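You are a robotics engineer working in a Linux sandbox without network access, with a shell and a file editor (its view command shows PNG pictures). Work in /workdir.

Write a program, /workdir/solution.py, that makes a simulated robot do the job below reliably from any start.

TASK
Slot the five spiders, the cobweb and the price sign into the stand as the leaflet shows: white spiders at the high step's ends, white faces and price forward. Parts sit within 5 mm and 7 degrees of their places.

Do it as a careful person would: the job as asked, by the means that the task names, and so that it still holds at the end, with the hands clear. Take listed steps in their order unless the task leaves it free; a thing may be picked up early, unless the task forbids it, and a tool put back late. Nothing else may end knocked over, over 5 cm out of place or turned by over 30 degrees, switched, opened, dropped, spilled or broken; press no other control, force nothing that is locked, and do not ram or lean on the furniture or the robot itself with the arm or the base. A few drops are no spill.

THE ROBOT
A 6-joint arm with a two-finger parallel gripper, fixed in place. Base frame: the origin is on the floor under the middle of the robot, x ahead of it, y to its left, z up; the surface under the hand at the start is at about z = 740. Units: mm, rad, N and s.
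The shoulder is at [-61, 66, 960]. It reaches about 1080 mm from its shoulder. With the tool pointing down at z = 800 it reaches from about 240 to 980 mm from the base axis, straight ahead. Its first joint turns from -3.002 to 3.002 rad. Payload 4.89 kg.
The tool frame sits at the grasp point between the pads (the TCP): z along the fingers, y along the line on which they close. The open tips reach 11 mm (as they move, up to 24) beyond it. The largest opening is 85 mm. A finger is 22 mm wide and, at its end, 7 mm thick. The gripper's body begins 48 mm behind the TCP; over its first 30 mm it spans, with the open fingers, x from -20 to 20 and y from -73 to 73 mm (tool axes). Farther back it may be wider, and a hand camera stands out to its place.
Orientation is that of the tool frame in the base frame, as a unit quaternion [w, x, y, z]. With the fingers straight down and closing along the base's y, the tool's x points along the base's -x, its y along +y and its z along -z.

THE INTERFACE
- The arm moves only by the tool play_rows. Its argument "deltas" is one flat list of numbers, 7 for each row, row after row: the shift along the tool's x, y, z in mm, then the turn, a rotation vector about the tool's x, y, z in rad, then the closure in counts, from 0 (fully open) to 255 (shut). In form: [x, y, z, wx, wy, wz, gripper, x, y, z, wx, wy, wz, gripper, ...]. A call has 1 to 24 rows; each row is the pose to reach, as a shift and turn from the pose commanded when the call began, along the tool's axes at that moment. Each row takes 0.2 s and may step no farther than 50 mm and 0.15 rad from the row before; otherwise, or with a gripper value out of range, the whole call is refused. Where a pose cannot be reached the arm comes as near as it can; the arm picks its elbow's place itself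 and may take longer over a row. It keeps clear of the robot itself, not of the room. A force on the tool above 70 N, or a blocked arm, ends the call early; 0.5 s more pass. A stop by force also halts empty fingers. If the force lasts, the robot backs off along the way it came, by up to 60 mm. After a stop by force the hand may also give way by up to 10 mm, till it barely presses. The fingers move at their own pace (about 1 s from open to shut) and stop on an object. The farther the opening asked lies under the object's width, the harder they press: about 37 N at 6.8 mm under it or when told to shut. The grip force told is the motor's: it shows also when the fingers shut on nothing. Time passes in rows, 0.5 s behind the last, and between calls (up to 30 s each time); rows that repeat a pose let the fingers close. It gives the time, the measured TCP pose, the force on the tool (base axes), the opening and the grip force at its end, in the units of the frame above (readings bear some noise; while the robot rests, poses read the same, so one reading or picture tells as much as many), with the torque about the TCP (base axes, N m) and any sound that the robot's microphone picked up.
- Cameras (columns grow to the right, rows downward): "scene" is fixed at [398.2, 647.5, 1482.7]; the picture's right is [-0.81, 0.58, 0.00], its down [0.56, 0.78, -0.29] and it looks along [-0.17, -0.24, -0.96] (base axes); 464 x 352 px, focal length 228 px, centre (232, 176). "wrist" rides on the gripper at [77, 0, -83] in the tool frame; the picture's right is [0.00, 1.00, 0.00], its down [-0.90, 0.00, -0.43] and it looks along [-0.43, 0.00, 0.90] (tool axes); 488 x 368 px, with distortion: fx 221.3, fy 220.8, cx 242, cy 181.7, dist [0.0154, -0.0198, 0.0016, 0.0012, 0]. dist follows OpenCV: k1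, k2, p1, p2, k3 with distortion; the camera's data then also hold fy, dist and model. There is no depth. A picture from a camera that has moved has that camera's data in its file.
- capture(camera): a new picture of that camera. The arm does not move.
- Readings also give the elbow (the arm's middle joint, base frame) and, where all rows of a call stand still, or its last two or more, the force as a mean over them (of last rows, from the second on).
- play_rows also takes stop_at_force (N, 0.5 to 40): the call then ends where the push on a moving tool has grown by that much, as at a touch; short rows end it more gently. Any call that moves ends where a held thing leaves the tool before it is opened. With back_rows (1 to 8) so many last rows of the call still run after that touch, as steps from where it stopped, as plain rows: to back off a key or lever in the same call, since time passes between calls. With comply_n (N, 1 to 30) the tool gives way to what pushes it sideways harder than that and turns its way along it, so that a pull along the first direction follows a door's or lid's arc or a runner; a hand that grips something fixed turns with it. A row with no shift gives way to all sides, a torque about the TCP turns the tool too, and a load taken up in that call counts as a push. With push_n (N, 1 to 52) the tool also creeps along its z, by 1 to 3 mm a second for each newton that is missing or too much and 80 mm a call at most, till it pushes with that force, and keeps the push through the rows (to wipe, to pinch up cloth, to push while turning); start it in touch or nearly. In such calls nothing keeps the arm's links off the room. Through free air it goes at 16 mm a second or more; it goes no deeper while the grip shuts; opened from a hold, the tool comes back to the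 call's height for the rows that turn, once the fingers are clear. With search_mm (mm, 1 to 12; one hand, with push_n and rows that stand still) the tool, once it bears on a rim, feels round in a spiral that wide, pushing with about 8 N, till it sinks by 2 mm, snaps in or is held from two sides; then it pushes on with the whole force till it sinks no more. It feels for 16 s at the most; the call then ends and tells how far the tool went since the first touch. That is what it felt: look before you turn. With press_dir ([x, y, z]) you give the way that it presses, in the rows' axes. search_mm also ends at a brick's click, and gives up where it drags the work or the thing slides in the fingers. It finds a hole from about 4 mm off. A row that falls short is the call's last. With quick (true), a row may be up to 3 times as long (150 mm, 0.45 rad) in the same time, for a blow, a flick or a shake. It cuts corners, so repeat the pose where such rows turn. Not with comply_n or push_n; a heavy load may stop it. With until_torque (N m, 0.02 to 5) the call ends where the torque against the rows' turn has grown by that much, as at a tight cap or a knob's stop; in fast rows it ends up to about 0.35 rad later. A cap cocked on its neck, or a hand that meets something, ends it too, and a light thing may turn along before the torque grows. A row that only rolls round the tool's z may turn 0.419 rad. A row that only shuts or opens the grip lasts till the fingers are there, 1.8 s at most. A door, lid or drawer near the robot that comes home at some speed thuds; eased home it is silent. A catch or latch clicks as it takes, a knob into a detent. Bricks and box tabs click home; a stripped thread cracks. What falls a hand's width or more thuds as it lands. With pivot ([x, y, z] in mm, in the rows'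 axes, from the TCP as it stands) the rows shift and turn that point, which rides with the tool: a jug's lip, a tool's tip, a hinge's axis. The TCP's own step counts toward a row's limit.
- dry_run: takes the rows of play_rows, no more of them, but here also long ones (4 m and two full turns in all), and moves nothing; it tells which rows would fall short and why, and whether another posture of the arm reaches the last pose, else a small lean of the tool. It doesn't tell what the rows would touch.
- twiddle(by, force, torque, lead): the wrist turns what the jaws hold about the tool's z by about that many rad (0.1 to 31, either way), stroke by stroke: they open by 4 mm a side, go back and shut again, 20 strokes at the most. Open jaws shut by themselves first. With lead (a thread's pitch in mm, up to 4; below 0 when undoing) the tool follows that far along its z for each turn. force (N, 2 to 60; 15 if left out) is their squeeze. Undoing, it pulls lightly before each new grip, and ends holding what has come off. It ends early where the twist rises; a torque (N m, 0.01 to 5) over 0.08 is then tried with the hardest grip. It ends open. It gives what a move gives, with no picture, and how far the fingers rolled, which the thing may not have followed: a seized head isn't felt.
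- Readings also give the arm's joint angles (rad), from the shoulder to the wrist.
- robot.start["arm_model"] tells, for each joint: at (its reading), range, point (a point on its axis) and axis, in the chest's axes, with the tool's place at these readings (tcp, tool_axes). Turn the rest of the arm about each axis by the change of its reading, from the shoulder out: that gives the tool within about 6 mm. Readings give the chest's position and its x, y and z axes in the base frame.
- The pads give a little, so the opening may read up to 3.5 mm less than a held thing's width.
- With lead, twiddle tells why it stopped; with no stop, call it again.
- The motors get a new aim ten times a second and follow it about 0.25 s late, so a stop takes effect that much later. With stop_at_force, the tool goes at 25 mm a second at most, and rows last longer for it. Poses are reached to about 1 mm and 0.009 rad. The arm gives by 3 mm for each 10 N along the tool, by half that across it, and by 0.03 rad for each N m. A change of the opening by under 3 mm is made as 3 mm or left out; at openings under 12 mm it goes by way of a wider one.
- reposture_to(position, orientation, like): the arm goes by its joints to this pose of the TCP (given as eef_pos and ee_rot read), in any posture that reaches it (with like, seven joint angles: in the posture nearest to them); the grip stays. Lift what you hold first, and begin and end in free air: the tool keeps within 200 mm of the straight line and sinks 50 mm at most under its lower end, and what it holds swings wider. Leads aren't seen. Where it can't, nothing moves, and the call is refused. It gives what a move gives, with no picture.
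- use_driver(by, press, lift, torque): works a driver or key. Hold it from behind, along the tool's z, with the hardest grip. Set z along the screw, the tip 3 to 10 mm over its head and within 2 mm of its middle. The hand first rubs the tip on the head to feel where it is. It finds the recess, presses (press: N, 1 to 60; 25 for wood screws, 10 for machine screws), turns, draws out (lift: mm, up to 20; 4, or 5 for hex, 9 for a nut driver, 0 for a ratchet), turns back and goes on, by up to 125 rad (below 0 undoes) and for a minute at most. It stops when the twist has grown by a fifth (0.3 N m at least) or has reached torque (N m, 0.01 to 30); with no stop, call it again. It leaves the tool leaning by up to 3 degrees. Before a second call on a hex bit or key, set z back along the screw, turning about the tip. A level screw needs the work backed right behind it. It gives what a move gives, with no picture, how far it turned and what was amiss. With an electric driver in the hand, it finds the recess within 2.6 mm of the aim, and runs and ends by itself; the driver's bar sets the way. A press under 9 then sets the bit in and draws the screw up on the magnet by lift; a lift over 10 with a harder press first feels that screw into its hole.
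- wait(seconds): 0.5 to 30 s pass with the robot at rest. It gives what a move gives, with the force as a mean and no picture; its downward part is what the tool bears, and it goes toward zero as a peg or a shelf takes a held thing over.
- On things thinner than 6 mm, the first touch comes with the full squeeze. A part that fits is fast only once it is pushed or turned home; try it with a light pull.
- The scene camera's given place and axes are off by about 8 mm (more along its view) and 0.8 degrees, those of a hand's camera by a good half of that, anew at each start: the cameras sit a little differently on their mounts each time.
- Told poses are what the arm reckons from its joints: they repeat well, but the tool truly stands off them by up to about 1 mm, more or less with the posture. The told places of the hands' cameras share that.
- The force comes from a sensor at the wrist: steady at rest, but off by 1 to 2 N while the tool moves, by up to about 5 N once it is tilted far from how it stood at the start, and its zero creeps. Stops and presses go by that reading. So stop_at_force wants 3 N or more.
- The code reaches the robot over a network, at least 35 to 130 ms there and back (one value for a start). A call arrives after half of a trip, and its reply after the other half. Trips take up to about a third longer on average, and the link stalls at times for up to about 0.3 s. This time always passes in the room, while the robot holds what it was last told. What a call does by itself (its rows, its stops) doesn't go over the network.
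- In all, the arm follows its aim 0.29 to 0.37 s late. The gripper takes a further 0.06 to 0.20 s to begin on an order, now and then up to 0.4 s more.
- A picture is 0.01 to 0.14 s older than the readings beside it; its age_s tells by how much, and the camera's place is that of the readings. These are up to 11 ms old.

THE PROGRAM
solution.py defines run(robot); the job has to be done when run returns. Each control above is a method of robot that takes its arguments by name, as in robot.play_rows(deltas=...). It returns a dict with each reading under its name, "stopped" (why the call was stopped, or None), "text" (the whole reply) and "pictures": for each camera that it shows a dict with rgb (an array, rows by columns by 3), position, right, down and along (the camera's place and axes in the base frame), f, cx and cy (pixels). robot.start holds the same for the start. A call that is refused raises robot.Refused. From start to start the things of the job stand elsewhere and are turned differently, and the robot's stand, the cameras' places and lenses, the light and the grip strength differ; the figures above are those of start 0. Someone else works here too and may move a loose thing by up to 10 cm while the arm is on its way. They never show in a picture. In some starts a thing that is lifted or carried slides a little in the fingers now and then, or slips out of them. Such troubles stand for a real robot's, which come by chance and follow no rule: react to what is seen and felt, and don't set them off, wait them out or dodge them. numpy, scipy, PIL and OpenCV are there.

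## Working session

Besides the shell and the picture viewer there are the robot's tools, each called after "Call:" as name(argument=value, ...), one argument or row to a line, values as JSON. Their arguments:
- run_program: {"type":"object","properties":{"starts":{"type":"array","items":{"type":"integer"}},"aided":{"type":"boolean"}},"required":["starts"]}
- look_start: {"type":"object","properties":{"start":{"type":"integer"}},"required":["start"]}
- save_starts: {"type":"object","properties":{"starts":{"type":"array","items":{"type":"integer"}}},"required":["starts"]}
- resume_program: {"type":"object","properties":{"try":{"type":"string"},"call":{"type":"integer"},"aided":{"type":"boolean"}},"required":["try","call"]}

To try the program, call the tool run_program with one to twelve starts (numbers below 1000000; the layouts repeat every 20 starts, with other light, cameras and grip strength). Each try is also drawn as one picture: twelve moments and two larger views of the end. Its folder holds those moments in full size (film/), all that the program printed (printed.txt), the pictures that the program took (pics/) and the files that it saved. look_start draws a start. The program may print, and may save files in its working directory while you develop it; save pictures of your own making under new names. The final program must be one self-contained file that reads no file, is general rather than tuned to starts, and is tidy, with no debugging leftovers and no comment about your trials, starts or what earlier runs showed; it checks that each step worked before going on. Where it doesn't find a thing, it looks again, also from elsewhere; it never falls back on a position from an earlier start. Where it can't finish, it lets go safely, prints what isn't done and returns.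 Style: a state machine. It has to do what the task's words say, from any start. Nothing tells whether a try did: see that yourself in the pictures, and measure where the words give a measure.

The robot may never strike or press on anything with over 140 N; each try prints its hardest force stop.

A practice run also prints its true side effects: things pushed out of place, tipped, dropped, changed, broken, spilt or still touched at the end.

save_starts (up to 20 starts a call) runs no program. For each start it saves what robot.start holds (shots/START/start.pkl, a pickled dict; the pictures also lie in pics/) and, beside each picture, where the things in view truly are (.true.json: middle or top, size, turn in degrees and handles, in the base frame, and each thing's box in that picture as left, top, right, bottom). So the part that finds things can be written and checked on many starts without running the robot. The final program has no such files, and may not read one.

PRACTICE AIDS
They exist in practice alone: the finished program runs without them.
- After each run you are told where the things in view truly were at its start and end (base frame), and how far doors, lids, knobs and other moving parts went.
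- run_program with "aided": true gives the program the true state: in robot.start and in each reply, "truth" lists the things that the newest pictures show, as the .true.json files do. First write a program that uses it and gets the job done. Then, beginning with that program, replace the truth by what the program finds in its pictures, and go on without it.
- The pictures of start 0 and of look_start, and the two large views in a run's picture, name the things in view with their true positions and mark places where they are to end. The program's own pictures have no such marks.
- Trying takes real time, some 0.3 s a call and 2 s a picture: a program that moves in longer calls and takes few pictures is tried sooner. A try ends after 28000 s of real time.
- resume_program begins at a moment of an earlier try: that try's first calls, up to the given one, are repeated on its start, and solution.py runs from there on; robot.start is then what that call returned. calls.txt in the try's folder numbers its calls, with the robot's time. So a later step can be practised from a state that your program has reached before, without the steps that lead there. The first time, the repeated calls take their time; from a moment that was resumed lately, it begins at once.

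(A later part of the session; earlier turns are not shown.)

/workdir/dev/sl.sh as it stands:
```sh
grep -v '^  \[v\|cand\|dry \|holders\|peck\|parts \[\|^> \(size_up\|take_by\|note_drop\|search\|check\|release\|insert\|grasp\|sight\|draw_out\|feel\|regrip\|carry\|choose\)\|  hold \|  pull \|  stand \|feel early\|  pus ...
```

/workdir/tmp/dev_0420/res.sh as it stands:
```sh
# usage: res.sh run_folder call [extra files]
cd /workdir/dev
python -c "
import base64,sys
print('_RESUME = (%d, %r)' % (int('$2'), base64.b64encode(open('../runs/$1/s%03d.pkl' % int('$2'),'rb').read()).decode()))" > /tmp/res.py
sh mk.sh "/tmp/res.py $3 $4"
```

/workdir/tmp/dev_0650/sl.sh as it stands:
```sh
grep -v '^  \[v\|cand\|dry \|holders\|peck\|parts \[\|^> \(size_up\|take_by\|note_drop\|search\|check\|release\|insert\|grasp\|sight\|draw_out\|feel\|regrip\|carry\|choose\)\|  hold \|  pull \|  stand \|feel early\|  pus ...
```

Call:
run_program(
  starts=[200,201,202,203,205,206,207,208,209,210],
  aided=true,
)

```text
start 200: the program ran to its end; ended at 1457 s after 814 calls; force stops 0; side effects: shop tee was pushed out of place; picture: runs/054_start200/film.png
truly, at the start (base frame, mm): stepped display stand middle [332.0, 474.0, 772.0], turned 124.0 degrees; brown display spider middle [17.0, 661.0, 803.0], turned -40.0 degrees; brown display spider middle [517.0, 192.0, 803.0], turned -54.0 degrees; brown display spider middle [614.0, 262.0, 803.0], turned -54.0 degrees; white display spider middle [56.0, 707.0, 803.0], turned -40.0 degrees; white display spider middle [565.0, 227.0, 803.0], turned -54.0 degrees; cobweb cutout middle [93.0, 751.0, 836.0], turned -40.0 degrees; price sign middle [468.0, 157.0, 782.0], turned -54.0 degrees; spider and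 price board middle [541.0, 209.0, 751.0], turned -54.0 degrees; orange t-shirt middle [749.0, 380.0, 772.0], its own corners (two of the hem, then the upper outer ends) [[696.0, 321.0, 741.0], [741.0, 378.0, 741.0], [853.0, 345.0, 741.0], [656.0, 396.0, 741.0]], the middle of its top edge [824.0, 423.0, 745.0], 21% lying open; folded orange t-shirt middle [717.0, 32.0, 771.0], turned -44.0 degrees
truly, at the end (base frame, mm): stepped display stand middle [332.0, 474.0, 772.0], turned 124.0 degrees; brown display spider middle [321.0, 466.0, 844.0], turned -57.0 degrees; brown display spider middle [309.0, 585.0, 799.0], turned 124.0 degrees; white display spider middle [244.0, 581.0, 844.0], turned 124.0 degrees; cobweb cutout middle [287.0, 444.0, 877.0], turned 124.0 degrees; price sign middle [467.0, 156.0, 782.0], turned -54.0 degrees; spider leaflet middle [526.0, 704.0, 873.0], turned -66.0 degrees; orange t-shirt middle [526.0, 448.0, 771.0], its own corners (two of the hem, then the upper outer ends) [[448.0, 433.0, 742.0], [517.0, 398.0, 741.0], [655.0, 364.0, 742.0], [430.0, 463.0, 759.0]], the middle of its top edge [549.0, 431.0, 742.0], 22% lying open; spider and cobweb board middle [37.0, 684.0, 751.0], turned -40.0 degrees
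carry: injected
carry: injected
lay_down: injected
stand_up: injected
stand_up: injected
All seven cut-outs are in their slots.

start 201: the program ran to its end; ended at 973 s after 536 calls; force stops 0; side effects: none; picture: runs/054_start201/film.png
truly, at the start (base frame, mm): stepped display stand middle [389.0, 326.0, 772.0], turned 128.0 degrees; brown display spider middle [120.0, 530.0, 803.0], turned -44.0 degrees; brown display spider middle [599.0, 53.0, 803.0], turned -60.0 degrees; brown display spider middle [702.0, 114.0, 803.0], turned -60.0 degrees; white display spider middle [161.0, 573.0, 803.0], turned -44.0 degrees; white display spider middle [651.0, 84.0, 803.0], turned -60.0 degrees; cobweb cutout middle [202.0, 614.0, 836.0], turned -44.0 degrees; price sign middle [547.0, 23.0, 782.0], turned -60.0 degrees; spider leaflet middle [588.0, 496.0, 873.0], turned -52.0 degrees; spider and price board middle [625.0, 69.0, 751.0], turned -60.0 degrees; orange t-shirt middle [819.0, 239.0, 772.0], its own corners (two of the hem, then the upper outer ends) [[767.0, 179.0, 741.0], [812.0, 236.0, 741.0], [924.0, 204.0, 741.0], [726.0, 254.0, 741.0]], the middle of its top edge [894.0, 282.0, 745.0], 21% lying open
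truly, at the end (base frame, mm): stepped display stand middle [389.0, 326.0, 772.0], turned 128.0 degrees; brown display spider middle [378.0, 317.0, 844.0], turned 129.0 degrees; brown display spider middle [487.0, 269.0, 799.0], turned 128.0 degrees; brown display spider middle [358.0, 434.0, 799.0], turned -52.0 degrees; white display spider middle [293.0, 425.0, 844.0], turned 128.0 degrees; white display spider middle [464.0, 208.0, 844.0], turned 128.0 degrees; cobweb cutout middle [347.0, 292.0, 877.0], turned 128.0 degrees; price sign middle [423.0, 351.0, 778.0], turned 128.0 degrees; spider leaflet middle [588.0, 496.0, 873.0], turned -52.0 degrees; spider and price board middle [628.0, 70.0, 751.0], turned -59.0 degrees; orange t-shirt middle [819.0, 239.0, 772.0], its own corners (two of the hem, then the upper outer ends) [[767.0, 179.0, 741.0], [812.0, 236.0, 741.0], [924.0, 204.0, 741.0], [726.0, 254.0, 741.0]], the middle of its top edge [894.0, 282.0, 745.0], 21% lying open; spider and cobweb board middle [142.0, 553.0, 751.0], turned -44.0 degrees
carry: injected
stand_up: it slipped out of the fingers
carry: it slipped out of the fingers
All seven cut-outs are in their slots.

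start 202: the program ran to its end; ended at 784 s after 428 calls; force stops 0; side effects: none; picture: runs/054_start202/film.png
truly, at the start (base frame, mm): stepped display stand middle [395.0, 618.0, 772.0], turned -34.0 degrees; brown display spider middle [116.0, 786.0, 803.0], turned -42.0 degrees; brown display spider middle [605.0, 314.0, 803.0], turned -45.0 degrees; brown display spider middle [690.0, 399.0, 803.0], turned -45.0 degrees; white display spider middle [156.0, 831.0, 803.0], turned -42.0 degrees; white display spider middle [647.0, 357.0, 803.0], turned -45.0 degrees; cobweb cutout middle [194.0, 874.0, 836.0], turned -42.0 degrees; price sign middle [563.0, 272.0, 782.0], turned -45.0 degrees; spider and cobweb board middle [136.0, 809.0, 751.0], turned -42.0 degrees
truly, at the end (base frame, mm): stepped display stand middle [395.0, 618.0, 772.0], turned -34.0 degrees; brown display spider middle [403.0, 630.0, 844.0], turned 146.0 degrees; brown display spider middle [605.0, 314.0, 803.0], turned -45.0 degrees; brown display spider middle [690.0, 399.0, 803.0], turned -45.0 degrees; white display spider middle [289.0, 707.0, 844.0], turned -35.0 degrees; white display spider middle [647.0, 357.0, 803.0], turned -45.0 degrees; cobweb cutout middle [426.0, 663.0, 877.0], turned -34.0 degrees; price sign middle [563.0, 272.0, 782.0], turned -45.0 degrees; spider and cobweb board middle [136.0, 809.0, 751.0], turned -42.0 degrees; spider leaflet middle [578.0, 843.0, 873.0], turned -31.0 degrees
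carry: injected
carry: injected
pinch: it slipped out of the fingers
All seven cut-outs are in their slots.

start 203: the program ran to its end; ended at 1131 s after 629 calls; force stops 0; side effects: none; picture: runs/054_start203/film.png
truly, at the start (base frame, mm): stepped display stand middle [335.0, 406.0, 772.0], turned 42.0 degrees; brown display spider middle [22.0, 604.0, 803.0], turned -41.0 degrees; brown display spider middle [526.0, 149.0, 803.0], turned -42.0 degrees; brown display spider middle [606.0, 239.0, 803.0], turned -42.0 degrees; white display spider middle [61.0, 649.0, 803.0], turned -41.0 degrees; white display spider middle [566.0, 194.0, 803.0], turned -42.0 degrees; cobweb cutout middle [99.0, 693.0, 836.0], turned -41.0 degrees; price sign middle [486.0, 105.0, 782.0], turned -42.0 degrees; spider leaflet middle [598.0, 676.0, 873.0], turned -51.0 degrees
truly, at the end (base frame, mm): stepped display stand middle [335.0, 406.0, 772.0], turned 42.0 degrees; brown display spider middle [22.0, 604.0, 803.0], turned -41.0 degrees; brown display spider middle [527.0, 150.0, 803.0], turned -42.0 degrees; brown display spider middle [325.0, 417.0, 844.0], turned -138.0 degrees; white display spider middle [61.0, 649.0, 803.0], turned -41.0 degrees; white display spider middle [223.0, 325.0, 844.0], turned 42.0 degrees; cobweb cutout middle [299.0, 447.0, 877.0], turned 42.0 degrees; price sign middle [487.0, 106.0, 782.0], turned -42.0 degrees; spider and price board middle [547.0, 173.0, 751.0], turned -42.0 degrees
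carry: injected
carry: injected
stand_up: injected
stand_up: injected
stand_up: injected
lay_down: injected
stand_up: injected
stand_up: injected
stand_up: injected
All seven cut-outs are in their slots.

start 205: the program ran to its end; ended at 1746 s after 931 calls; force stops 1, the hardest at 71 N; side effects: sp price on the floor; spider leaflet is still touched; picture: runs/054_start205/film.png
truly, at the start (base frame, mm): stepped display stand middle [331.0, 401.0, 772.0], turned -146.0 degrees; brown display spider middle [6.0, 639.0, 803.0], turned -44.0 degrees; brown display spider middle [448.0, 202.0, 803.0], turned -51.0 degrees; brown display spider middle [541.0, 278.0, 803.0], turned -51.0 degrees; white display spider middle [48.0, 682.0, 803.0], turned -44.0 degrees; white display spider middle [494.0, 240.0, 803.0], turned -51.0 degrees; cobweb cutout middle [88.0, 723.0, 836.0], turned -44.0 degrees; price sign middle [401.0, 165.0, 782.0], turned -51.0 degrees; spider and cobweb board middle [27.0, 660.0, 751.0], turned -44.0 degrees
truly, at the end (base frame, mm): stepped display stand middle [331.0, 401.0, 772.0], turned -146.0 degrees; brown display spider middle [220.0, 377.0, 799.0], turned -146.0 degrees; spider leaflet middle [554.0, 851.0, 876.0], turned -41.0 degrees; orange t-shirt middle [713.0, 415.0, 772.0], its own corners (two of the hem, then the upper outer ends) [[661.0, 356.0, 741.0], [705.0, 413.0, 741.0], [818.0, 381.0, 741.0], [620.0, 431.0, 741.0]], the middle of its top edge [788.0, 459.0, 745.0], 21% lying open
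carry: injected
carry: injected
search: the arm fell short
pinch: stopped in row 19: the force on the tool passed its limit at 71 N (the readings are from after the stop); the commanded pose is now the measured one
Not done: no price sign is in slot 7.

start 206: the program ran to its end; ended at 1107 s after 652 calls; force stops 0; side effects: none; picture: runs/054_start206/film.png
truly, at the start (base frame, mm): stepped display stand middle [510.0, 456.0, 772.0], turned -48.0 degrees; brown display spider middle [227.0, 631.0, 803.0], turned -32.0 degrees; brown display spider middle [663.0, 117.0, 803.0], turned -44.0 degrees; brown display spider middle [747.0, 203.0, 803.0], turned -44.0 degrees; white display spider middle [259.0, 681.0, 803.0], turned -32.0 degrees; white display spider middle [705.0, 160.0, 803.0], turned -44.0 degrees; cobweb cutout middle [290.0, 730.0, 836.0], turned -32.0 degrees; price sign middle [621.0, 74.0, 782.0], turned -44.0 degrees; spider and price board middle [684.0, 138.0, 751.0], turned -44.0 degrees
truly, at the end (base frame, mm): stepped display stand middle [510.0, 456.0, 772.0], turned -48.0 degrees; brown display spider middle [408.0, 507.0, 799.0], turned -48.0 degrees; brown display spider middle [548.0, 349.0, 799.0], turned -49.0 degrees; brown display spider middle [520.0, 465.0, 844.0], turned -48.0 degrees; white display spider middle [429.0, 568.0, 844.0], turned -48.0 degrees; white display spider middle [612.0, 362.0, 844.0], turned -49.0 degrees; cobweb cutout middle [550.0, 491.0, 877.0], turned -48.0 degrees; price sign middle [478.0, 428.0, 778.0], turned -49.0 degrees; spider and cobweb board middle [244.0, 658.0, 751.0], turned -33.0 degrees; spider and price board middle [685.0, 140.0,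 751.0], turned -45.0 degrees; spider leaflet middle [745.0, 660.0, 873.0], turned -32.0 degrees
carry: it slipped out of the fingers
carry: it slipped out of the fingers
carry: injected
carry: injected
All seven cut-outs are in their slots.

start 207: the program ran to its end; ended at 990 s after 528 calls; force stops 0; side effects: none; picture: runs/054_start207/film.png
truly, at the start (base frame, mm): stepped display stand middle [410.0, 505.0, 772.0], turned 102.0 degrees; brown display spider middle [158.0, 706.0, 803.0], turned -40.0 degrees; brown display spider middle [621.0, 185.0, 803.0], turned -47.0 degrees; brown display spider middle [708.0, 267.0, 803.0], turned -47.0 degrees; white display spider middle [196.0, 752.0, 803.0], turned -40.0 degrees; white display spider middle [665.0, 226.0, 803.0], turned -47.0 degrees; cobweb cutout middle [233.0, 797.0, 836.0], turned -40.0 degrees; price sign middle [578.0, 144.0, 782.0], turned -47.0 degrees; spider and cobweb board middle [177.0, 729.0, 751.0], turned -40.0 degrees
truly, at the end (base frame, mm): stepped display stand middle [410.0, 505.0, 772.0], turned 102.0 degrees; brown display spider middle [397.0, 502.0, 844.0], turned 102.0 degrees; brown display spider middle [473.0, 411.0, 799.0], turned 103.0 degrees; brown display spider middle [155.0, 704.0, 803.0], turned 140.0 degrees; white display spider middle [368.0, 637.0, 844.0], turned 102.0 degrees; white display spider middle [425.0, 367.0, 844.0], turned 102.0 degrees; cobweb cutout middle [358.0, 494.0, 877.0], turned 102.0 degrees; price sign middle [577.0, 143.0, 782.0], turned -46.0 degrees; spider and price board middle [643.0, 205.0, 751.0], turned -46.0 degrees; spider leaflet middle [650.0, 752.0, 873.0], turned -52.0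 degrees; orange t-shirt middle [855.0, 415.0, 772.0], its own corners (two of the hem, then the upper outer ends) [[802.0, 356.0, 741.0], [847.0, 413.0, 741.0], [959.0, 381.0, 741.0], [762.0, 431.0, 741.0]], the middle of its top edge [930.0, 459.0, 745.0], 21% lying open
carry: injected
carry: injected
stand_up: injected
All seven cut-outs are in their slots.

start 208: the program ran to its end; ended at 333 s after 168 calls; force stops 0; side effects: none; picture: runs/054_start208/film.png
truly, at the start (base frame, mm): stepped display stand middle [408.0, 556.0, 772.0], turned 78.0 degrees; brown display spider middle [172.0, 723.0, 803.0], turned -39.0 degrees; brown display spider middle [624.0, 228.0, 803.0], turned -54.0 degrees; brown display spider middle [722.0, 298.0, 803.0], turned -54.0 degrees; white display spider middle [210.0, 770.0, 803.0], turned -39.0 degrees; white display spider middle [673.0, 263.0, 803.0], turned -54.0 degrees; cobweb cutout middle [247.0, 814.0, 836.0], turned -39.0 degrees; price sign middle [575.0, 193.0, 782.0], turned -54.0 degrees; spider and cobweb board middle [191.0, 746.0, 751.0], turned -39.0 degrees
truly, at the end (base frame, mm): stepped display stand middle [408.0, 556.0, 772.0], turned 78.0 degrees; brown display spider middle [172.0, 723.0, 803.0], turned -39.0 degrees; brown display spider middle [624.0, 228.0, 803.0], turned -54.0 degrees; brown display spider middle [722.0, 298.0, 803.0], turned -54.0 degrees; white display spider middle [210.0, 770.0, 803.0], turned -39.0 degrees; cobweb cutout middle [249.0, 816.0, 836.0], turned 141.0 degrees; price sign middle [575.0, 193.0, 782.0], turned -54.0 degrees; spider and cobweb board middle [191.0, 747.0, 751.0], turned -39.0 degrees; dust cap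 middle [124.0, 916.0, 760.0], turned -45.0 degrees; focus lens middle [170.0, 962.0, 763.0], turned -45.0 degrees; air nozzle middle [216.0, 1008.0, 775.0], turned -45.0 degrees; lens parts board middle [145.0, 986.0, 751.0], turned -45.0 degrees; spacer ring middle [74.0, 965.0, 764.0], turned -45.0 degrees; seal ring middle [120.0, 1011.0, 763.0], turned -45.0 degrees; lens tube middle [166.0, 1057.0, 775.0], turned -45.0 degrees; spider leaflet middle [673.0, 787.0, 873.0], turned -44.0 degrees
carry: injected
draw_out: too many tries to free the cut-out from its rails
carry: the stand is out of reach
Not done: no cobweb is in slot 1.
Not done: no brown spider is in slot 2.
Not done: no white spider is in slot 3.
Not done: no white spider is in slot 4.
Not done: no brown spider is in slot 5.
Not done: no brown spider is in slot 6.
Not done: no price sign is in slot 7.

start 209: the program ran to its end; ended at 1374 s after 855 calls; force stops 1, the hardest at 70 N; side effects: none; picture: runs/054_start209/film.png
truly, at the start (base frame, mm): stepped display stand middle [290.0, 418.0, 772.0], turned -6.0 degrees; brown display spider middle [6.0, 629.0, 803.0], turned -50.0 degrees; brown display spider middle [490.0, 163.0, 803.0], turned -47.0 degrees; brown display spider middle [577.0, 246.0, 803.0], turned -47.0 degrees; white display spider middle [52.0, 668.0, 803.0], turned -50.0 degrees; white display spider middle [533.0, 204.0, 803.0], turned -47.0 degrees; cobweb cutout middle [97.0, 705.0, 836.0], turned -50.0 degrees; price sign middle [446.0, 122.0, 782.0], turned -47.0 degrees; spider and price board middle [511.0, 184.0, 751.0], turned -47.0 degrees; orange t-shirt middle [749.0, 380.0, 772.0], its own corners (two of the hem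, then the upper outer ends) [[696.0, 321.0, 741.0], [741.0, 378.0, 741.0], [853.0, 345.0, 741.0], [656.0, 396.0, 741.0]], the middle of its top edge [824.0, 423.0, 745.0], 21% lying open
truly, at the end (base frame, mm): stepped display stand middle [290.0, 418.0, 772.0], turned -6.0 degrees; brown display spider middle [181.0, 388.0, 799.0], turned -6.0 degrees; brown display spider middle [292.0, 434.0, 844.0], turned -6.0 degrees; brown display spider middle [390.0, 365.0, 799.0], turned -6.0 degrees; white display spider middle [154.0, 447.0, 844.0], turned -6.0 degrees; white display spider middle [429.0, 417.0, 844.0], turned -7.0 degrees; cobweb cutout middle [296.0, 475.0, 877.0], turned -6.0 degrees; price sign middle [285.0, 377.0, 778.0], turned -6.0 degrees; spider and price board middle [513.0, 185.0, 751.0], turned -47.0 degrees
carry: injected
lay_down: injected
carry: injected
pinch: stopped in row 1: the force on the tool passed its limit at 70 N (the readings are from after the stop); the commanded pose is now the measured one
back_off: it slipped out of the fingers
All seven cut-outs are in their slots.

start 210: the program ran to its end; ended at 1695 s after 1049 calls; force stops 0; side effects: none; picture: runs/054_start210/film.png
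truly, at the start (base frame, mm): stepped display stand middle [476.0, 168.0, 772.0], turned -147.0 degrees; brown display spider middle [396.0, 519.0, 803.0], turned -94.0 degrees; brown display spider middle [456.0, -189.0, 803.0], turned -71.0 degrees; brown display spider middle [569.0, -150.0, 803.0], turned -71.0 degrees; white display spider middle [455.0, 515.0, 803.0], turned -94.0 degrees; white display spider middle [512.0, -169.0, 803.0], turned -71.0 degrees; cobweb cutout middle [513.0, 511.0, 836.0], turned -94.0 degrees; price sign middle [399.0, -208.0, 782.0], turned -71.0 degrees; spider and price board middle [484.0, -179.0, 751.0], turned -71.0 degrees; orange t-shirt middle [748.0, -211.0, 772.0], its own corners (two of the hem, then the upper outer ends) [[669.0, -215.0, 741.0], [741.0, -207.0, 741.0], [797.0, -309.0, 741.0], [693.0, -134.0, 741.0]], the middle of its top edge [832.0, -233.0, 745.0], 21% lying open; spider leaflet middle [816.0, 175.0, 873.0], turned -95.0 degrees
truly, at the end (base frame, mm): stepped display stand middle [476.0, 168.0, 772.0], turned -147.0 degrees; brown display spider middle [484.0, 156.0, 844.0], turned -147.0 degrees; brown display spider middle [365.0, 145.0, 799.0], turned -147.0 degrees; brown display spider middle [541.0, 261.0, 799.0], turned -147.0 degrees; white display spider middle [599.0, 232.0, 844.0], turned -147.0 degrees; white display spider middle [368.0, 81.0, 844.0], turned -147.0 degrees; cobweb cutout middle [506.0, 123.0, 877.0], turned -147.0 degrees; price sign middle [453.0, 203.0, 778.0], turned -147.0 degrees; spider and cobweb board middle [428.0, 517.0, 751.0], turned -94.0 degrees; spider leaflet middle [817.0, 175.0, 873.0], turned -95.0 degrees
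carry: injected
lay_down: injected
stand_up: injected
stand_up: injected
lay_down: injected
stand_up: injected
stand_up: injected
lay_down: it slipped out of the fingers
carry: injected
All seven cut-outs are in their slots.
```

```bash
cd /workdir; W=170 sh dev/sl.sh 054_start200 | sed -n '5,200p' | grep -v 'seated\|lays' | head -60; echo =====; grep -v 'cand\|  \[v\|holders' runs/054_start208/log.txt | sed 's/array//g; s/  */ /g' | cut -c1-160 | sed -n '12,70p'
```

```text
 chose cobweb [ 92.81 749.51] [ 0. 41.7 64. ] [ 0. 0. 98.] [180. -0. 0.] roll [-1.09 1.8 1.8 ]
 chose brown spider [ 17.41 659.92] [-95. 1.7 64. ] [-45. 0. 32.] [180. -45. 0.] roll [-1.01 1.79 1.2 ]
DROP brown spider carry 195.5 moved [ 98.12 -18.59 220.63]
 FELL 0.97 (([ 67.88, 618.78, 757.47]), ([11.56, 85.84])) [([68.0, 619.0, 758.0], -62.0, 169)]
 close 0.98 [-0.13 0.1 -0.02 0.13 0. 0.03] tilt [11.58 85.71] middle [ 67.96 618.68 757.46]
> pinch 1 t 250.0 call 128
 rooms [20. 16. 23. 12. 24. 24. 0. 0. 0.]
 down [-0.44 0.94 0.02 -0.1 0.03 0.17] [90. 45. 0.] [ 0.4 -1.1 2.3]
 pinched 67.3 28.5 [ 0.2 -0.8 4.1]
> stand_up 1 t 269.3 call 140
 in hand False 0.81 [-0.56 -0. 1.42 -0. -0.3 0. ] T [ 0.6 0.5 -1.2] yaw -179.7 tilt 90 h 98.0 67.0
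 groove 1.19 [ 0. -0.5 0. 0. 0. 0. ]
 stood [-0.55 2.45 -7.9 2.5 -0.24 -0.03] [-0.4 -2.6 6.5]
 chose brown spider [ 16.77 660.37] [-95. 1.7 64. ] [-45. 0. 32.] [180. -45. 0.] roll [-1. 1.79 1.2 ]
 chose white spider [565.09 226.14] [-137.6 1.7 64. ] [ 0. 0. 24.] [180. -0. 0.] roll [-2.02 1.51 1.51]
 chose white spider [ 55.62 705.75] [137.6 1.7 64. ] [ 0. 0. 24.] [-0. -0. 0.] roll [ 2.08 -1.12 -1.12]
 chose brown spider [517.06 191.31] [-105. -59. 19.] [27. 0. 56.] [-0. -0. 0.] roll [ 1.07 -1.56 -1.51]
 chose brown spider [614.05 261.45] [105. -59. 19.] [-27. 0. 56.] [-0. -0. 0.] roll [ 1.16 -1.21 -1.25]
DROP brown spider carry 620.5 moved [ -3.77 0.93 131.66]
 FELL 0.94 (([636.44, 328.41, 765.05]), ([13.32, 77.98])) [([637.0, 329.0, 766.0], -13.0, 13)]
 close 0.94 [-0.2 0.2 -0.15 0.51 0.02 0.18] tilt [13.7 77.48] middle [636.2 328.27 765.24]
> pinch 5 t 680.3 call 375
 rooms [ 9. 2. 14. 2. 15. 15. 6. 16. 16.]
 down [ 0.81 1.55 -0.66 -0.13 -0.19 0.02] [90. 45. 0.] [-0.2 0.4 -0.7]
 pinched 0.0 20.2 [-0.4 0.5 -0.6]
 FELL 0.91 (([661.02, 309.24, 754.99]), ([ 0.7 , 89.31])) [([662.0, 310.0, 756.0], -22.0, 1)]
 close 0.92 [-0.01 0.59 -0.04 0.07 0.01 -0.4 ] tilt [ 0.83 89.24] middle [661. 309.2 754.45]
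> pinch 5 t 758.8 call 414
 rooms [ 2. 0. 5. 0. 7. 7. 13. 13. 18.]
 down [ 0.23 0.11 0.57 -0.03 0.08 0.09] [-90. -60. 0.] [0.4 0.9 1.3]
 pinched 0.0 24.8 [-0.1 0.5 -1. ]
 FELL 0.89 (([679.68, 293.69, 742.73]), ([ 3.82, 86.52])) [([680.0, 294.0, 744.0], -27.0, 3)]
 close 0.9 [-0.03 -0.52 -0.11 -0.31 -0.02 -0.16] tilt [ 3.47 86.83] middle [679.59 293.6 742.98]
> pinch 5 t 848.7 call 460
 rooms [ 0. 0. 3. 0. 6. 1. 6. 12. 14.]
 down [-0.08 0.3 0.35 0.13 0.01 -0.15] [ -90. -120. 0.] [-0.1 -0.8 2.7]
 pinched 67.3 29.6 [-0.1 -1. 2.4]
> lay_down 5 t 884.7 call 487
DROP brown spider lay_down 900.5 moved [ 45.45 -9.49 129.22]
 FELL 0.86 (([664.6 , 266.86, 758.2 ]), ([ 9.02, 96.88])) [([665.0, 267.0, 760.0], -53.0, 9)]
 close 0.88 [-0.15 -1. 0.04 -0.58 0.02 -0.05] tilt [ 9.44 97.47] middle [664.62 266.99 758.71]
> pinch 5 t 957.8 call 529
 rooms [ 18. 0. 23. -25. 28. 1. 33. 31. 28.]
 down [ 0.28 0.72 -0.13 0.46 -0.07 0.1 ] [90. 45. 0.] [-0.7 1.4 0.5]
 pinched 67.3 28.7 [-1. 0.8 -0.1]
> stand_up 5 t 981.1 call 542
 in hand False 0.82 [ 0. -0. 0.08 -0. -0.3 -0. ] T [ 0.6 1.4 -0.3] yaw -0.4 tilt 86 h 98.0 67.0
 groove 1.09 [-0. -1. 0. 0. 0. 0.]
> stand_up 5 t 1050.0 call 588
DROP brown spider stand_up 1057.1 moved [-592.53 402.71 118.28]
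 FELL 0.97 (([ 89.76, 701.74, 762.65]), ([ 0.08, 90.03])) [([90.0, 702.0, 763.0], -35.0, 0)]
 close 0.98 [ 0.01 0.04 -0.04 0.16 -0.02 0.03] tilt [ 0.14 89.87] middle [ 89.73 701.71 762.75]
> pinch 5 t 1111.7 call 621
 rooms [ 18. 12. 18. -14. 18. 11. 33. 23. 20.]
 down [ 0.36 -0.46 0.95 -0.09 0.14 0.14] [-90. -60. 0.] [ 0.2 0.7 -0.2]
 pinched 67.0 29.1 [-0.8 0.2 2.4]
> stand_up 5 t 1133.0 call 635
DROP brown spider stand_up 1144.6 moved [-527.81 472.85 139.47]
 FELL 0.97 (([137.11, 737.45, 759.32]), ([ 18.92, 108.22])) [([138.0, 738.0, 760.0], -75.0, 19)]
 no route []
=====
> sight 0 t 96.5 call 49
 sight 0.8 [-0.3 2.79 -0. 1.67 -0. 0.16] T [ 0.1 0.3 -0.7] yaw 0.0 tilt 92 h 165.0
> grasp 0 t 110.4 call 53
 hold 2.7 22.0 [ 0. 0.27 0. 0.05 -0. -0.37] [-0.83 0.23 1.2 ]
> draw_out 0 t 119.9 call 57
 pull -1.3 -0.02
> carry 0 t 122.8 call 59
DROP cobweb carry 129.5 moved [ 3.75 -4.48 108.05]
> note_drop 0 t 129.5 call 64
 parts [('whi', ([210., 768.]), -39, 0.87), ('whi', ([672., 263.]), -54, 0.86), ('pri', ([576., 193.]), -56, 0.92), ('bro', ([172., 722.]), -39, 0.84), ('bro', 
> search 0 t 136.1 call 68
 FELL 0.87 (([354.05, 747.69, 784.74]), ([43.45, 70.94])) [([354.0, 749.0, 785.0], -156.0, 44)] from [249.27 812.29 839.27]
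> size_up 0 t 158.2 call 81
 close 0.86 [-0.39 -0.15 -0.15 0.18 -0.08 0.2 ] tilt [43.7 70.75] middle [354.12 748.04 785.29]
> take_by_faces 0 t 195.6 call 94
 by faces 33 [ -0. -45. 0.]
 TOP FAILED [ 0.02 -0.1 -2.6 0.03 -0.07 0.02] [1.1 0.3 1. ]
> size_up 0 t 217.0 call 102
 close 0.85 [ 0.09 0.05 -0.04 -0.07 -0.03 -0.1 ] tilt [43.58 70.79] middle [354.2 748.04 785.14]
> take_by_faces 0 t 240.4 call 115
 by faces 33 [ -0. -45. 0.]
 hold 3.1 22.2 [-0. 0.26 0. -0.02 0. -0.12] [ 1.14 0.47 -0.7 ]
> draw_out 0 t 258.5 call 123
 pull -4.4 -0.04
> draw_out 0 t 263.9 call 127
 pull -4.0 -0.12
> draw_out 0 t 269.2 call 131
 pull -4.2 -0.14
> draw_out 0 t 274.6 call 135
 pull -4.7 -0.06
> draw_out 0 t 279.9 call 139
 pull -4.5 -0.09
> draw_out 0 t 285.3 call 143
 pull -4.5 -0.14
> draw_out 0 t 290.6 call 147
 pull -4.6 -0.16
> draw_out 0 t 296.0 call 151
 pull -4.5 -0.11
> draw_out 0 t 301.4 call 155
 pull -4.6 -0.05
> draw_out 0 t 306.8 call 159
TROUBLE draw_out too many tries to free the cut-out from its rails
> back_off 0 t 306.8 call 159
> carry 0 t 308.6 call 161
 no route [([ 397.68, 598.67, 1033.46]), ([ 397.68, 598.67, 1013.46])]
TROUBLE carry the stand is out of reach
> give_up 0 t 308.6 call 161
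```

```bash
cd /workdir; W=190 sh dev/sl.sh 054_start205 | grep -v 'seated\|lays' | tail -32; echo ====;  W=260 sh dev/sl.sh 054_start209 | grep -B8 -A8 '!!'
```

```text
 close 0.67 [-13.43 0.51 -3.99 -4.73 -5.17 -5.8 ] tilt [67.65 23.92] middle [615.39 614.01 785.06]
> pinch 6 t 1625.6 call 869
 rooms [ 2. 2. 2. 2. 2. 2. 0. 0. -22. -22. -71. -49. -127.]
 down [ 0.32 0.34 0.01 0.16 -0.08 0.05] [-90. -60. 0.] [-2.3 1.8 -1.3]
 pinched 0.0 22.0 [-1.1 2.2 -1.6]
 no route []
 no route []
 FELL 0.73 (([644.36, 615.87, 784.17]), ([80.12, 14.07])) [([421.0, -453.0, 1.0], -21.0, 0)]
 no route []
 no route []
 no route []
 no route []
 no route []
 close 0.75 [-3.42 1.93 -1.17 4.02 2.05 -6.82] tilt [82.82 13.11] middle [646.16 617.9 783.4 ]
> pinch 6 t 1678.6 call 894
 rooms [ 2. 2. 2. 2. -6. 2. -33. -4. -73. -73. -216. -216. -245.]
 down [ -2.91 -22.2 8.26 -0.72 2.24 0.09] [90. 37. 0.] [-0.1 -1.4 1.2]
 pinched 0.0 23.9 [0.8 0. 0.3]
 no route []
 no route []
 FELL 0.75 (([662.42, 635.8 , 780.89]), ([77.91, 14.07])) [([421.0, -453.0, 1.0], -21.0, 0)]
 no route []
 no route []
 no route []
 no route []
 no route [([ 656.35, 664.93, 1020.08])]
 close 0.73 [-7.82 4.81 -4.92 5.14 5.8 -9.19] tilt [81.51 14.07] middle [667.06 639.4 776.08]
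> pinch 6 t 1722.1 call 916
 rooms [ 2. 2. 2. 2. -10. 4. -37. -16. -79. -79. -238. -238. -269.]
 !! clock: 1745.7 | eef_pos: [638.2, 682.6, 856.9] | ee_rot: [0.387, 0.466, 0.796, -0.001] | wrist_force: [-1.3, -0.8, 1.3] | torque: [0.03, 0.21, -0.13] | finger_gap: 65.9 | gripper_force: 
TROUBLE pinch stopped in row 19: the force on the tool passed its limit at 71 N (the readings are from after the stop); the commanded pose is now the measured one
> give_up 6 t 1745.7 call 931
====
 chose price sign [447.76 122.65] [ 0. -59. 19.] [ 0. 0. 47.] [-0. -0. 0.] roll [0.79 0.83 0.83]
DROP price sign carry 842.5 moved [-143.6 206.06 143.04]
 FELL 0.98 (([204.42, 305.37, 741.01]), ([ 1.39, 90.44])) [([203.0, 305.0, 741.0], -176.0, 180)]
 close 0.98 [ 0.01 0.63 -0.06 0.38 0.08 -0.78] tilt [ 0.53 90.05] middle [204.47 305.3 740.57]
> pinch 6 t 892.3 call 558
 rooms [ -6. 0. 0. -13. 0. 0. 5. 0. 16. 0. -58. -58. -102.]
 lays [-30, -30, -30, -30]
 down [ 0.23 -0.95 -0.16 0.16 -0.13 0.2 ] [90. 90. 0.] [-0.1 -1.1 0.8]
 !! clock: 915.0 | eef_pos: [206.2, 323.3, 765.6] | ee_rot: [0.009, 0.732, -0.681, -0.008] | wrist_force: [1.6, -0.4, 3.9] | mean force: [1.54, -1.8, 8.02] | torque: [0.1, 0.05, 0.01] | finger_gap: 32.3 | gripper_force: 0.1 | joint angles: [0.749, 0.215, 0.0, 
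TROUBLE pinch stopped in row 1: the force on the tool passed its limit at 70 N (the readings are from after the stop); the commanded pose is now the measured one
> back_off 6 t 915.0 call 578
DROP price sign back_off 916.8 moved [-243.69 199.08 -1.69]
 FELL 0.98 (([182.77, 302.23, 740.54]), ([ 0.76, 90.19])) [([182.0, 301.0, 741.0], -174.0, 180)]
 close 0.98 [-0.17 -0.3 -0.09 0.06 0.03 -0.37] tilt [ 0.39 90.14] middle [182.62 302.13 740.87]
> pinch 6 t 966.8 call 614
 rooms [ 0. 0. 0. -11. 0. 0. 6. 0. 19. 0. -74. -74. -121.]
 lays [-28, -28, -28, -28]
```

```bash
cd /workdir/dev; ls -la; wc -l *.py; cat mk.sh final.sh res.sh
```

```text
total 79456
drwxr-xr-x 2 agent agent     4096 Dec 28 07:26 .
drwxr-xr-x 8 agent agent     4096 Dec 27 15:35 ..
-rw-r--r-- 1 agent agent     1985 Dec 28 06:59 a_base.py
-rw-r--r-- 1 agent agent     8527 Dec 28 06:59 b_arm.py
-rw-r--r-- 1 agent agent     5074 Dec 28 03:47 c_shapes.py
-rw-r--r-- 1 agent agent     3362 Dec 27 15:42 cal.pkl
-rw-r--r-- 1 agent agent 80958217 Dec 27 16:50 cases.pkl
-rw-r--r-- 1 agent agent     9699 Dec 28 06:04 d_view.py
-rw-r--r-- 1 agent agent     3356 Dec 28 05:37 dbg.py
-rw-r--r-- 1 agent agent     2219 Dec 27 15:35 e_collect.py
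-rw-r--r-- 1 agent agent     1231 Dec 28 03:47 e_drop.py
-rw-r--r-- 1 agent agent     1560 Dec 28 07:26 e_drop2.py
-rw-r--r-- 1 agent agent    17465 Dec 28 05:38 e_parts.py
-rw-r--r-- 1 agent agent     1051 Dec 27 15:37 e_reach.py
-rw-r--r-- 1 agent agent      833 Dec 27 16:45 e_swing.py
-rw-r--r-- 1 agent agent      773 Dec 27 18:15 e_t.py
-rw-r--r-- 1 agent agent      270 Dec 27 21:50 ed.py
-rw-r--r-- 1 agent agent    48170 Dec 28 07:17 f_job.py
-rw-r--r-- 1 agent agent     4667 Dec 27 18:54 fallen.pkl
-rw-r--r-- 1 agent agent      244 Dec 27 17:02 final.sh
-rw-r--r-- 1 agent agent    46394 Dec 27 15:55 lay.pkl
-rw-r--r-- 1 agent agent      341 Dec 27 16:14 lg.sh
-rw-r--r-- 1 agent agent     2032 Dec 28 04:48 lint.py
-rw-r--r-- 1 agent agent     1248 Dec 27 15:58 load.py
-rw-r--r-- 1 agent agent      172 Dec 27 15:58 mk.sh
-rw-r--r-- 1 agent agent      256 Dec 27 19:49 rc.sh
-rw-r--r-- 1 agent agent      429 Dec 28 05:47 res.sh
-rw-r--r-- 1 agent agent      599 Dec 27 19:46 rs.sh
-rw-r--r-- 1 agent agent      334 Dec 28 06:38 sl.sh
-rw-r--r-- 1 agent agent      537 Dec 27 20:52 st.sh
-rw-r--r-- 1 agent agent     1616 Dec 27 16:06 t_ba.py
-rw-r--r-- 1 agent agent     1493 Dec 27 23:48 t_band.py
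-rw-r--r-- 1 agent agent     1238 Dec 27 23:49 t_band2.py
-rw-r--r-- 1 agent agent      694 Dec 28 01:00 t_band3.py
-rw-r--r-- 1 agent agent     1249 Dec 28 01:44 t_band4.py
-rw-r--r-- 1 agent agent      967 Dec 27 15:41 t_cal.py
-rw-r--r-- 1 agent agent     1431 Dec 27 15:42 t_cal2.py
-rw-r--r-- 1 agent agent      799 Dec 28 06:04 t_cloth.py
-rw-r--r-- 1 agent agent     1136 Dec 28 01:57 t_col.py
-rw-r--r-- 1 agent agent      857 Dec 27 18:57 t_f2.py
-rw-r--r-- 1 agent agent      768 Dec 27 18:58 t_fall.py
-rw-r--r-- 1 agent agent     2023 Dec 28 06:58 t_fore.py
-rw-r--r-- 1 agent agent     1789 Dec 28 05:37 t_groove.py
-rw-r--r-- 1 agent agent     1096 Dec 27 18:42 t_hand.py
-rw-r--r-- 1 agent agent     1154 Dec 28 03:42 t_hold.py
-rw-r--r-- 1 agent agent      460 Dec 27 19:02 t_k.py
-rw-r--r-- 1 agent agent     1145 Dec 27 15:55 t_lay.py
-rw-r--r-- 1 agent agent     1554 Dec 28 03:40 t_lay2.py
-rw-r--r-- 1 agent agent     1319 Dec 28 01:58 t_link.py
-rw-r--r-- 1 agent agent     1442 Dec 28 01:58 t_link2.py
-rw-r--r-- 1 agent agent      264 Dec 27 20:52 t_r2.py
-rw-r--r-- 1 agent agent     1538 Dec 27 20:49 t_rail.py
-rw-r--r-- 1 agent agent      966 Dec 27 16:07 t_res.py
-rw-r--r-- 1 agent agent     1242 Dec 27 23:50 t_room.py
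-rw-r--r-- 1 agent agent     1614 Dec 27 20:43 t_route.py
-rw-r--r-- 1 agent agent      866 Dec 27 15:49 t_scan.py
-rw-r--r-- 1 agent agent     1128 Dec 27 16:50 t_score.py
-rw-r--r-- 1 agent agent     3045 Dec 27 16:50 t_score2.py
-rw-r--r-- 1 agent agent      791 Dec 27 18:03 t_score3.py
-rw-r--r-- 1 agent agent     2011 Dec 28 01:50 t_search.py
-rw-r--r-- 1 agent agent      767 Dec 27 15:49 t_shape.py
-rw-r--r-- 1 agent agent     1010 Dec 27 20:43 t_sign.py
-rw-r--r-- 1 agent agent     2069 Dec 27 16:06 t_sim.py
-rw-r--r-- 1 agent agent     1087 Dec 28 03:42 t_web.py
-rw-r--r-- 1 agent agent      740 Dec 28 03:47 t_web2.py
-rw-r--r-- 1 agent agent      424 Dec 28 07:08 t_x.py
-rw-r--r-- 1 agent agent     2553 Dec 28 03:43 web.py
    71 a_base.py
   206 b_arm.py
    91 c_shapes.py
   204 d_view.py
    71 dbg.py
    38 e_collect.py
    24 e_drop.py
    30 e_drop2.py
   326 e_parts.py
    15 e_reach.py
    18 e_swing.py
    15 e_t.py
     5 ed.py
   911 f_job.py
    26 lint.py
    18 load.py
    26 t_ba.py
    23 t_band.py
    19 t_band2.py
     6 t_band3.py
    20 t_band4.py
    16 t_cal.py
    25 t_cal2.py
    15 t_cloth.py
    20 t_col.py
    14 t_f2.py
     9 t_fall.py
    31 t_fore.py
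    27 t_groove.py
    23 t_hand.py
    22 t_hold.py
     8 t_k.py
    19 t_lay.py
    25 t_lay2.py
    25 t_link.py
    25 t_link2.py
     3 t_r2.py
    28 t_rail.py
    20 t_res.py
    19 t_room.py
    35 t_route.py
    14 t_scan.py
    23 t_score.py
    57 t_score2.py
    12 t_score3.py
    34 t_search.py
    10 t_shape.py
    19 t_sign.py
    32 t_sim.py
    23 t_web.py
    13 t_web2.py
     5 t_x.py
    43 web.py
  2857 total
cd /workdir/dev
cat a_base.py b_arm.py c_shapes.py d_view.py e_parts.py f_job.py dbg.py $1 > ../solution.py
python -c "import ast;ast.parse(open('../solution.py').read())"
cd /workdir/dev
cat a_base.py b_arm.py c_shapes.py d_view.py e_parts.py f_job.py | grep -v '#D$' > ../solution.py
python -m pyflakes ../solution.py 2>/dev/null; python -c "import ast;ast.parse(open('../solution.py').read())"; wc ../solution.py
# usage: [STATE=name] res.sh run_folder call [extra files]
cd /workdir/dev
python -c "
import base64,sys,pickle
from collections import Counter
d,name,jaws=pickle.load(open('../runs/$1/s%03d.pkl' % int('$2'),'rb'))
if '$STATE': name='$STATE'; d['setbacks']=0
sys.stderr.write(name+'\n')
print('_RESUME = (%d, %r)' % (int('$2'), base64.b64encode(pickle.dumps((d,name,jaws))).decode()))" > /tmp/res.py
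sh mk.sh "/tmp/res.py $3 $4"
```

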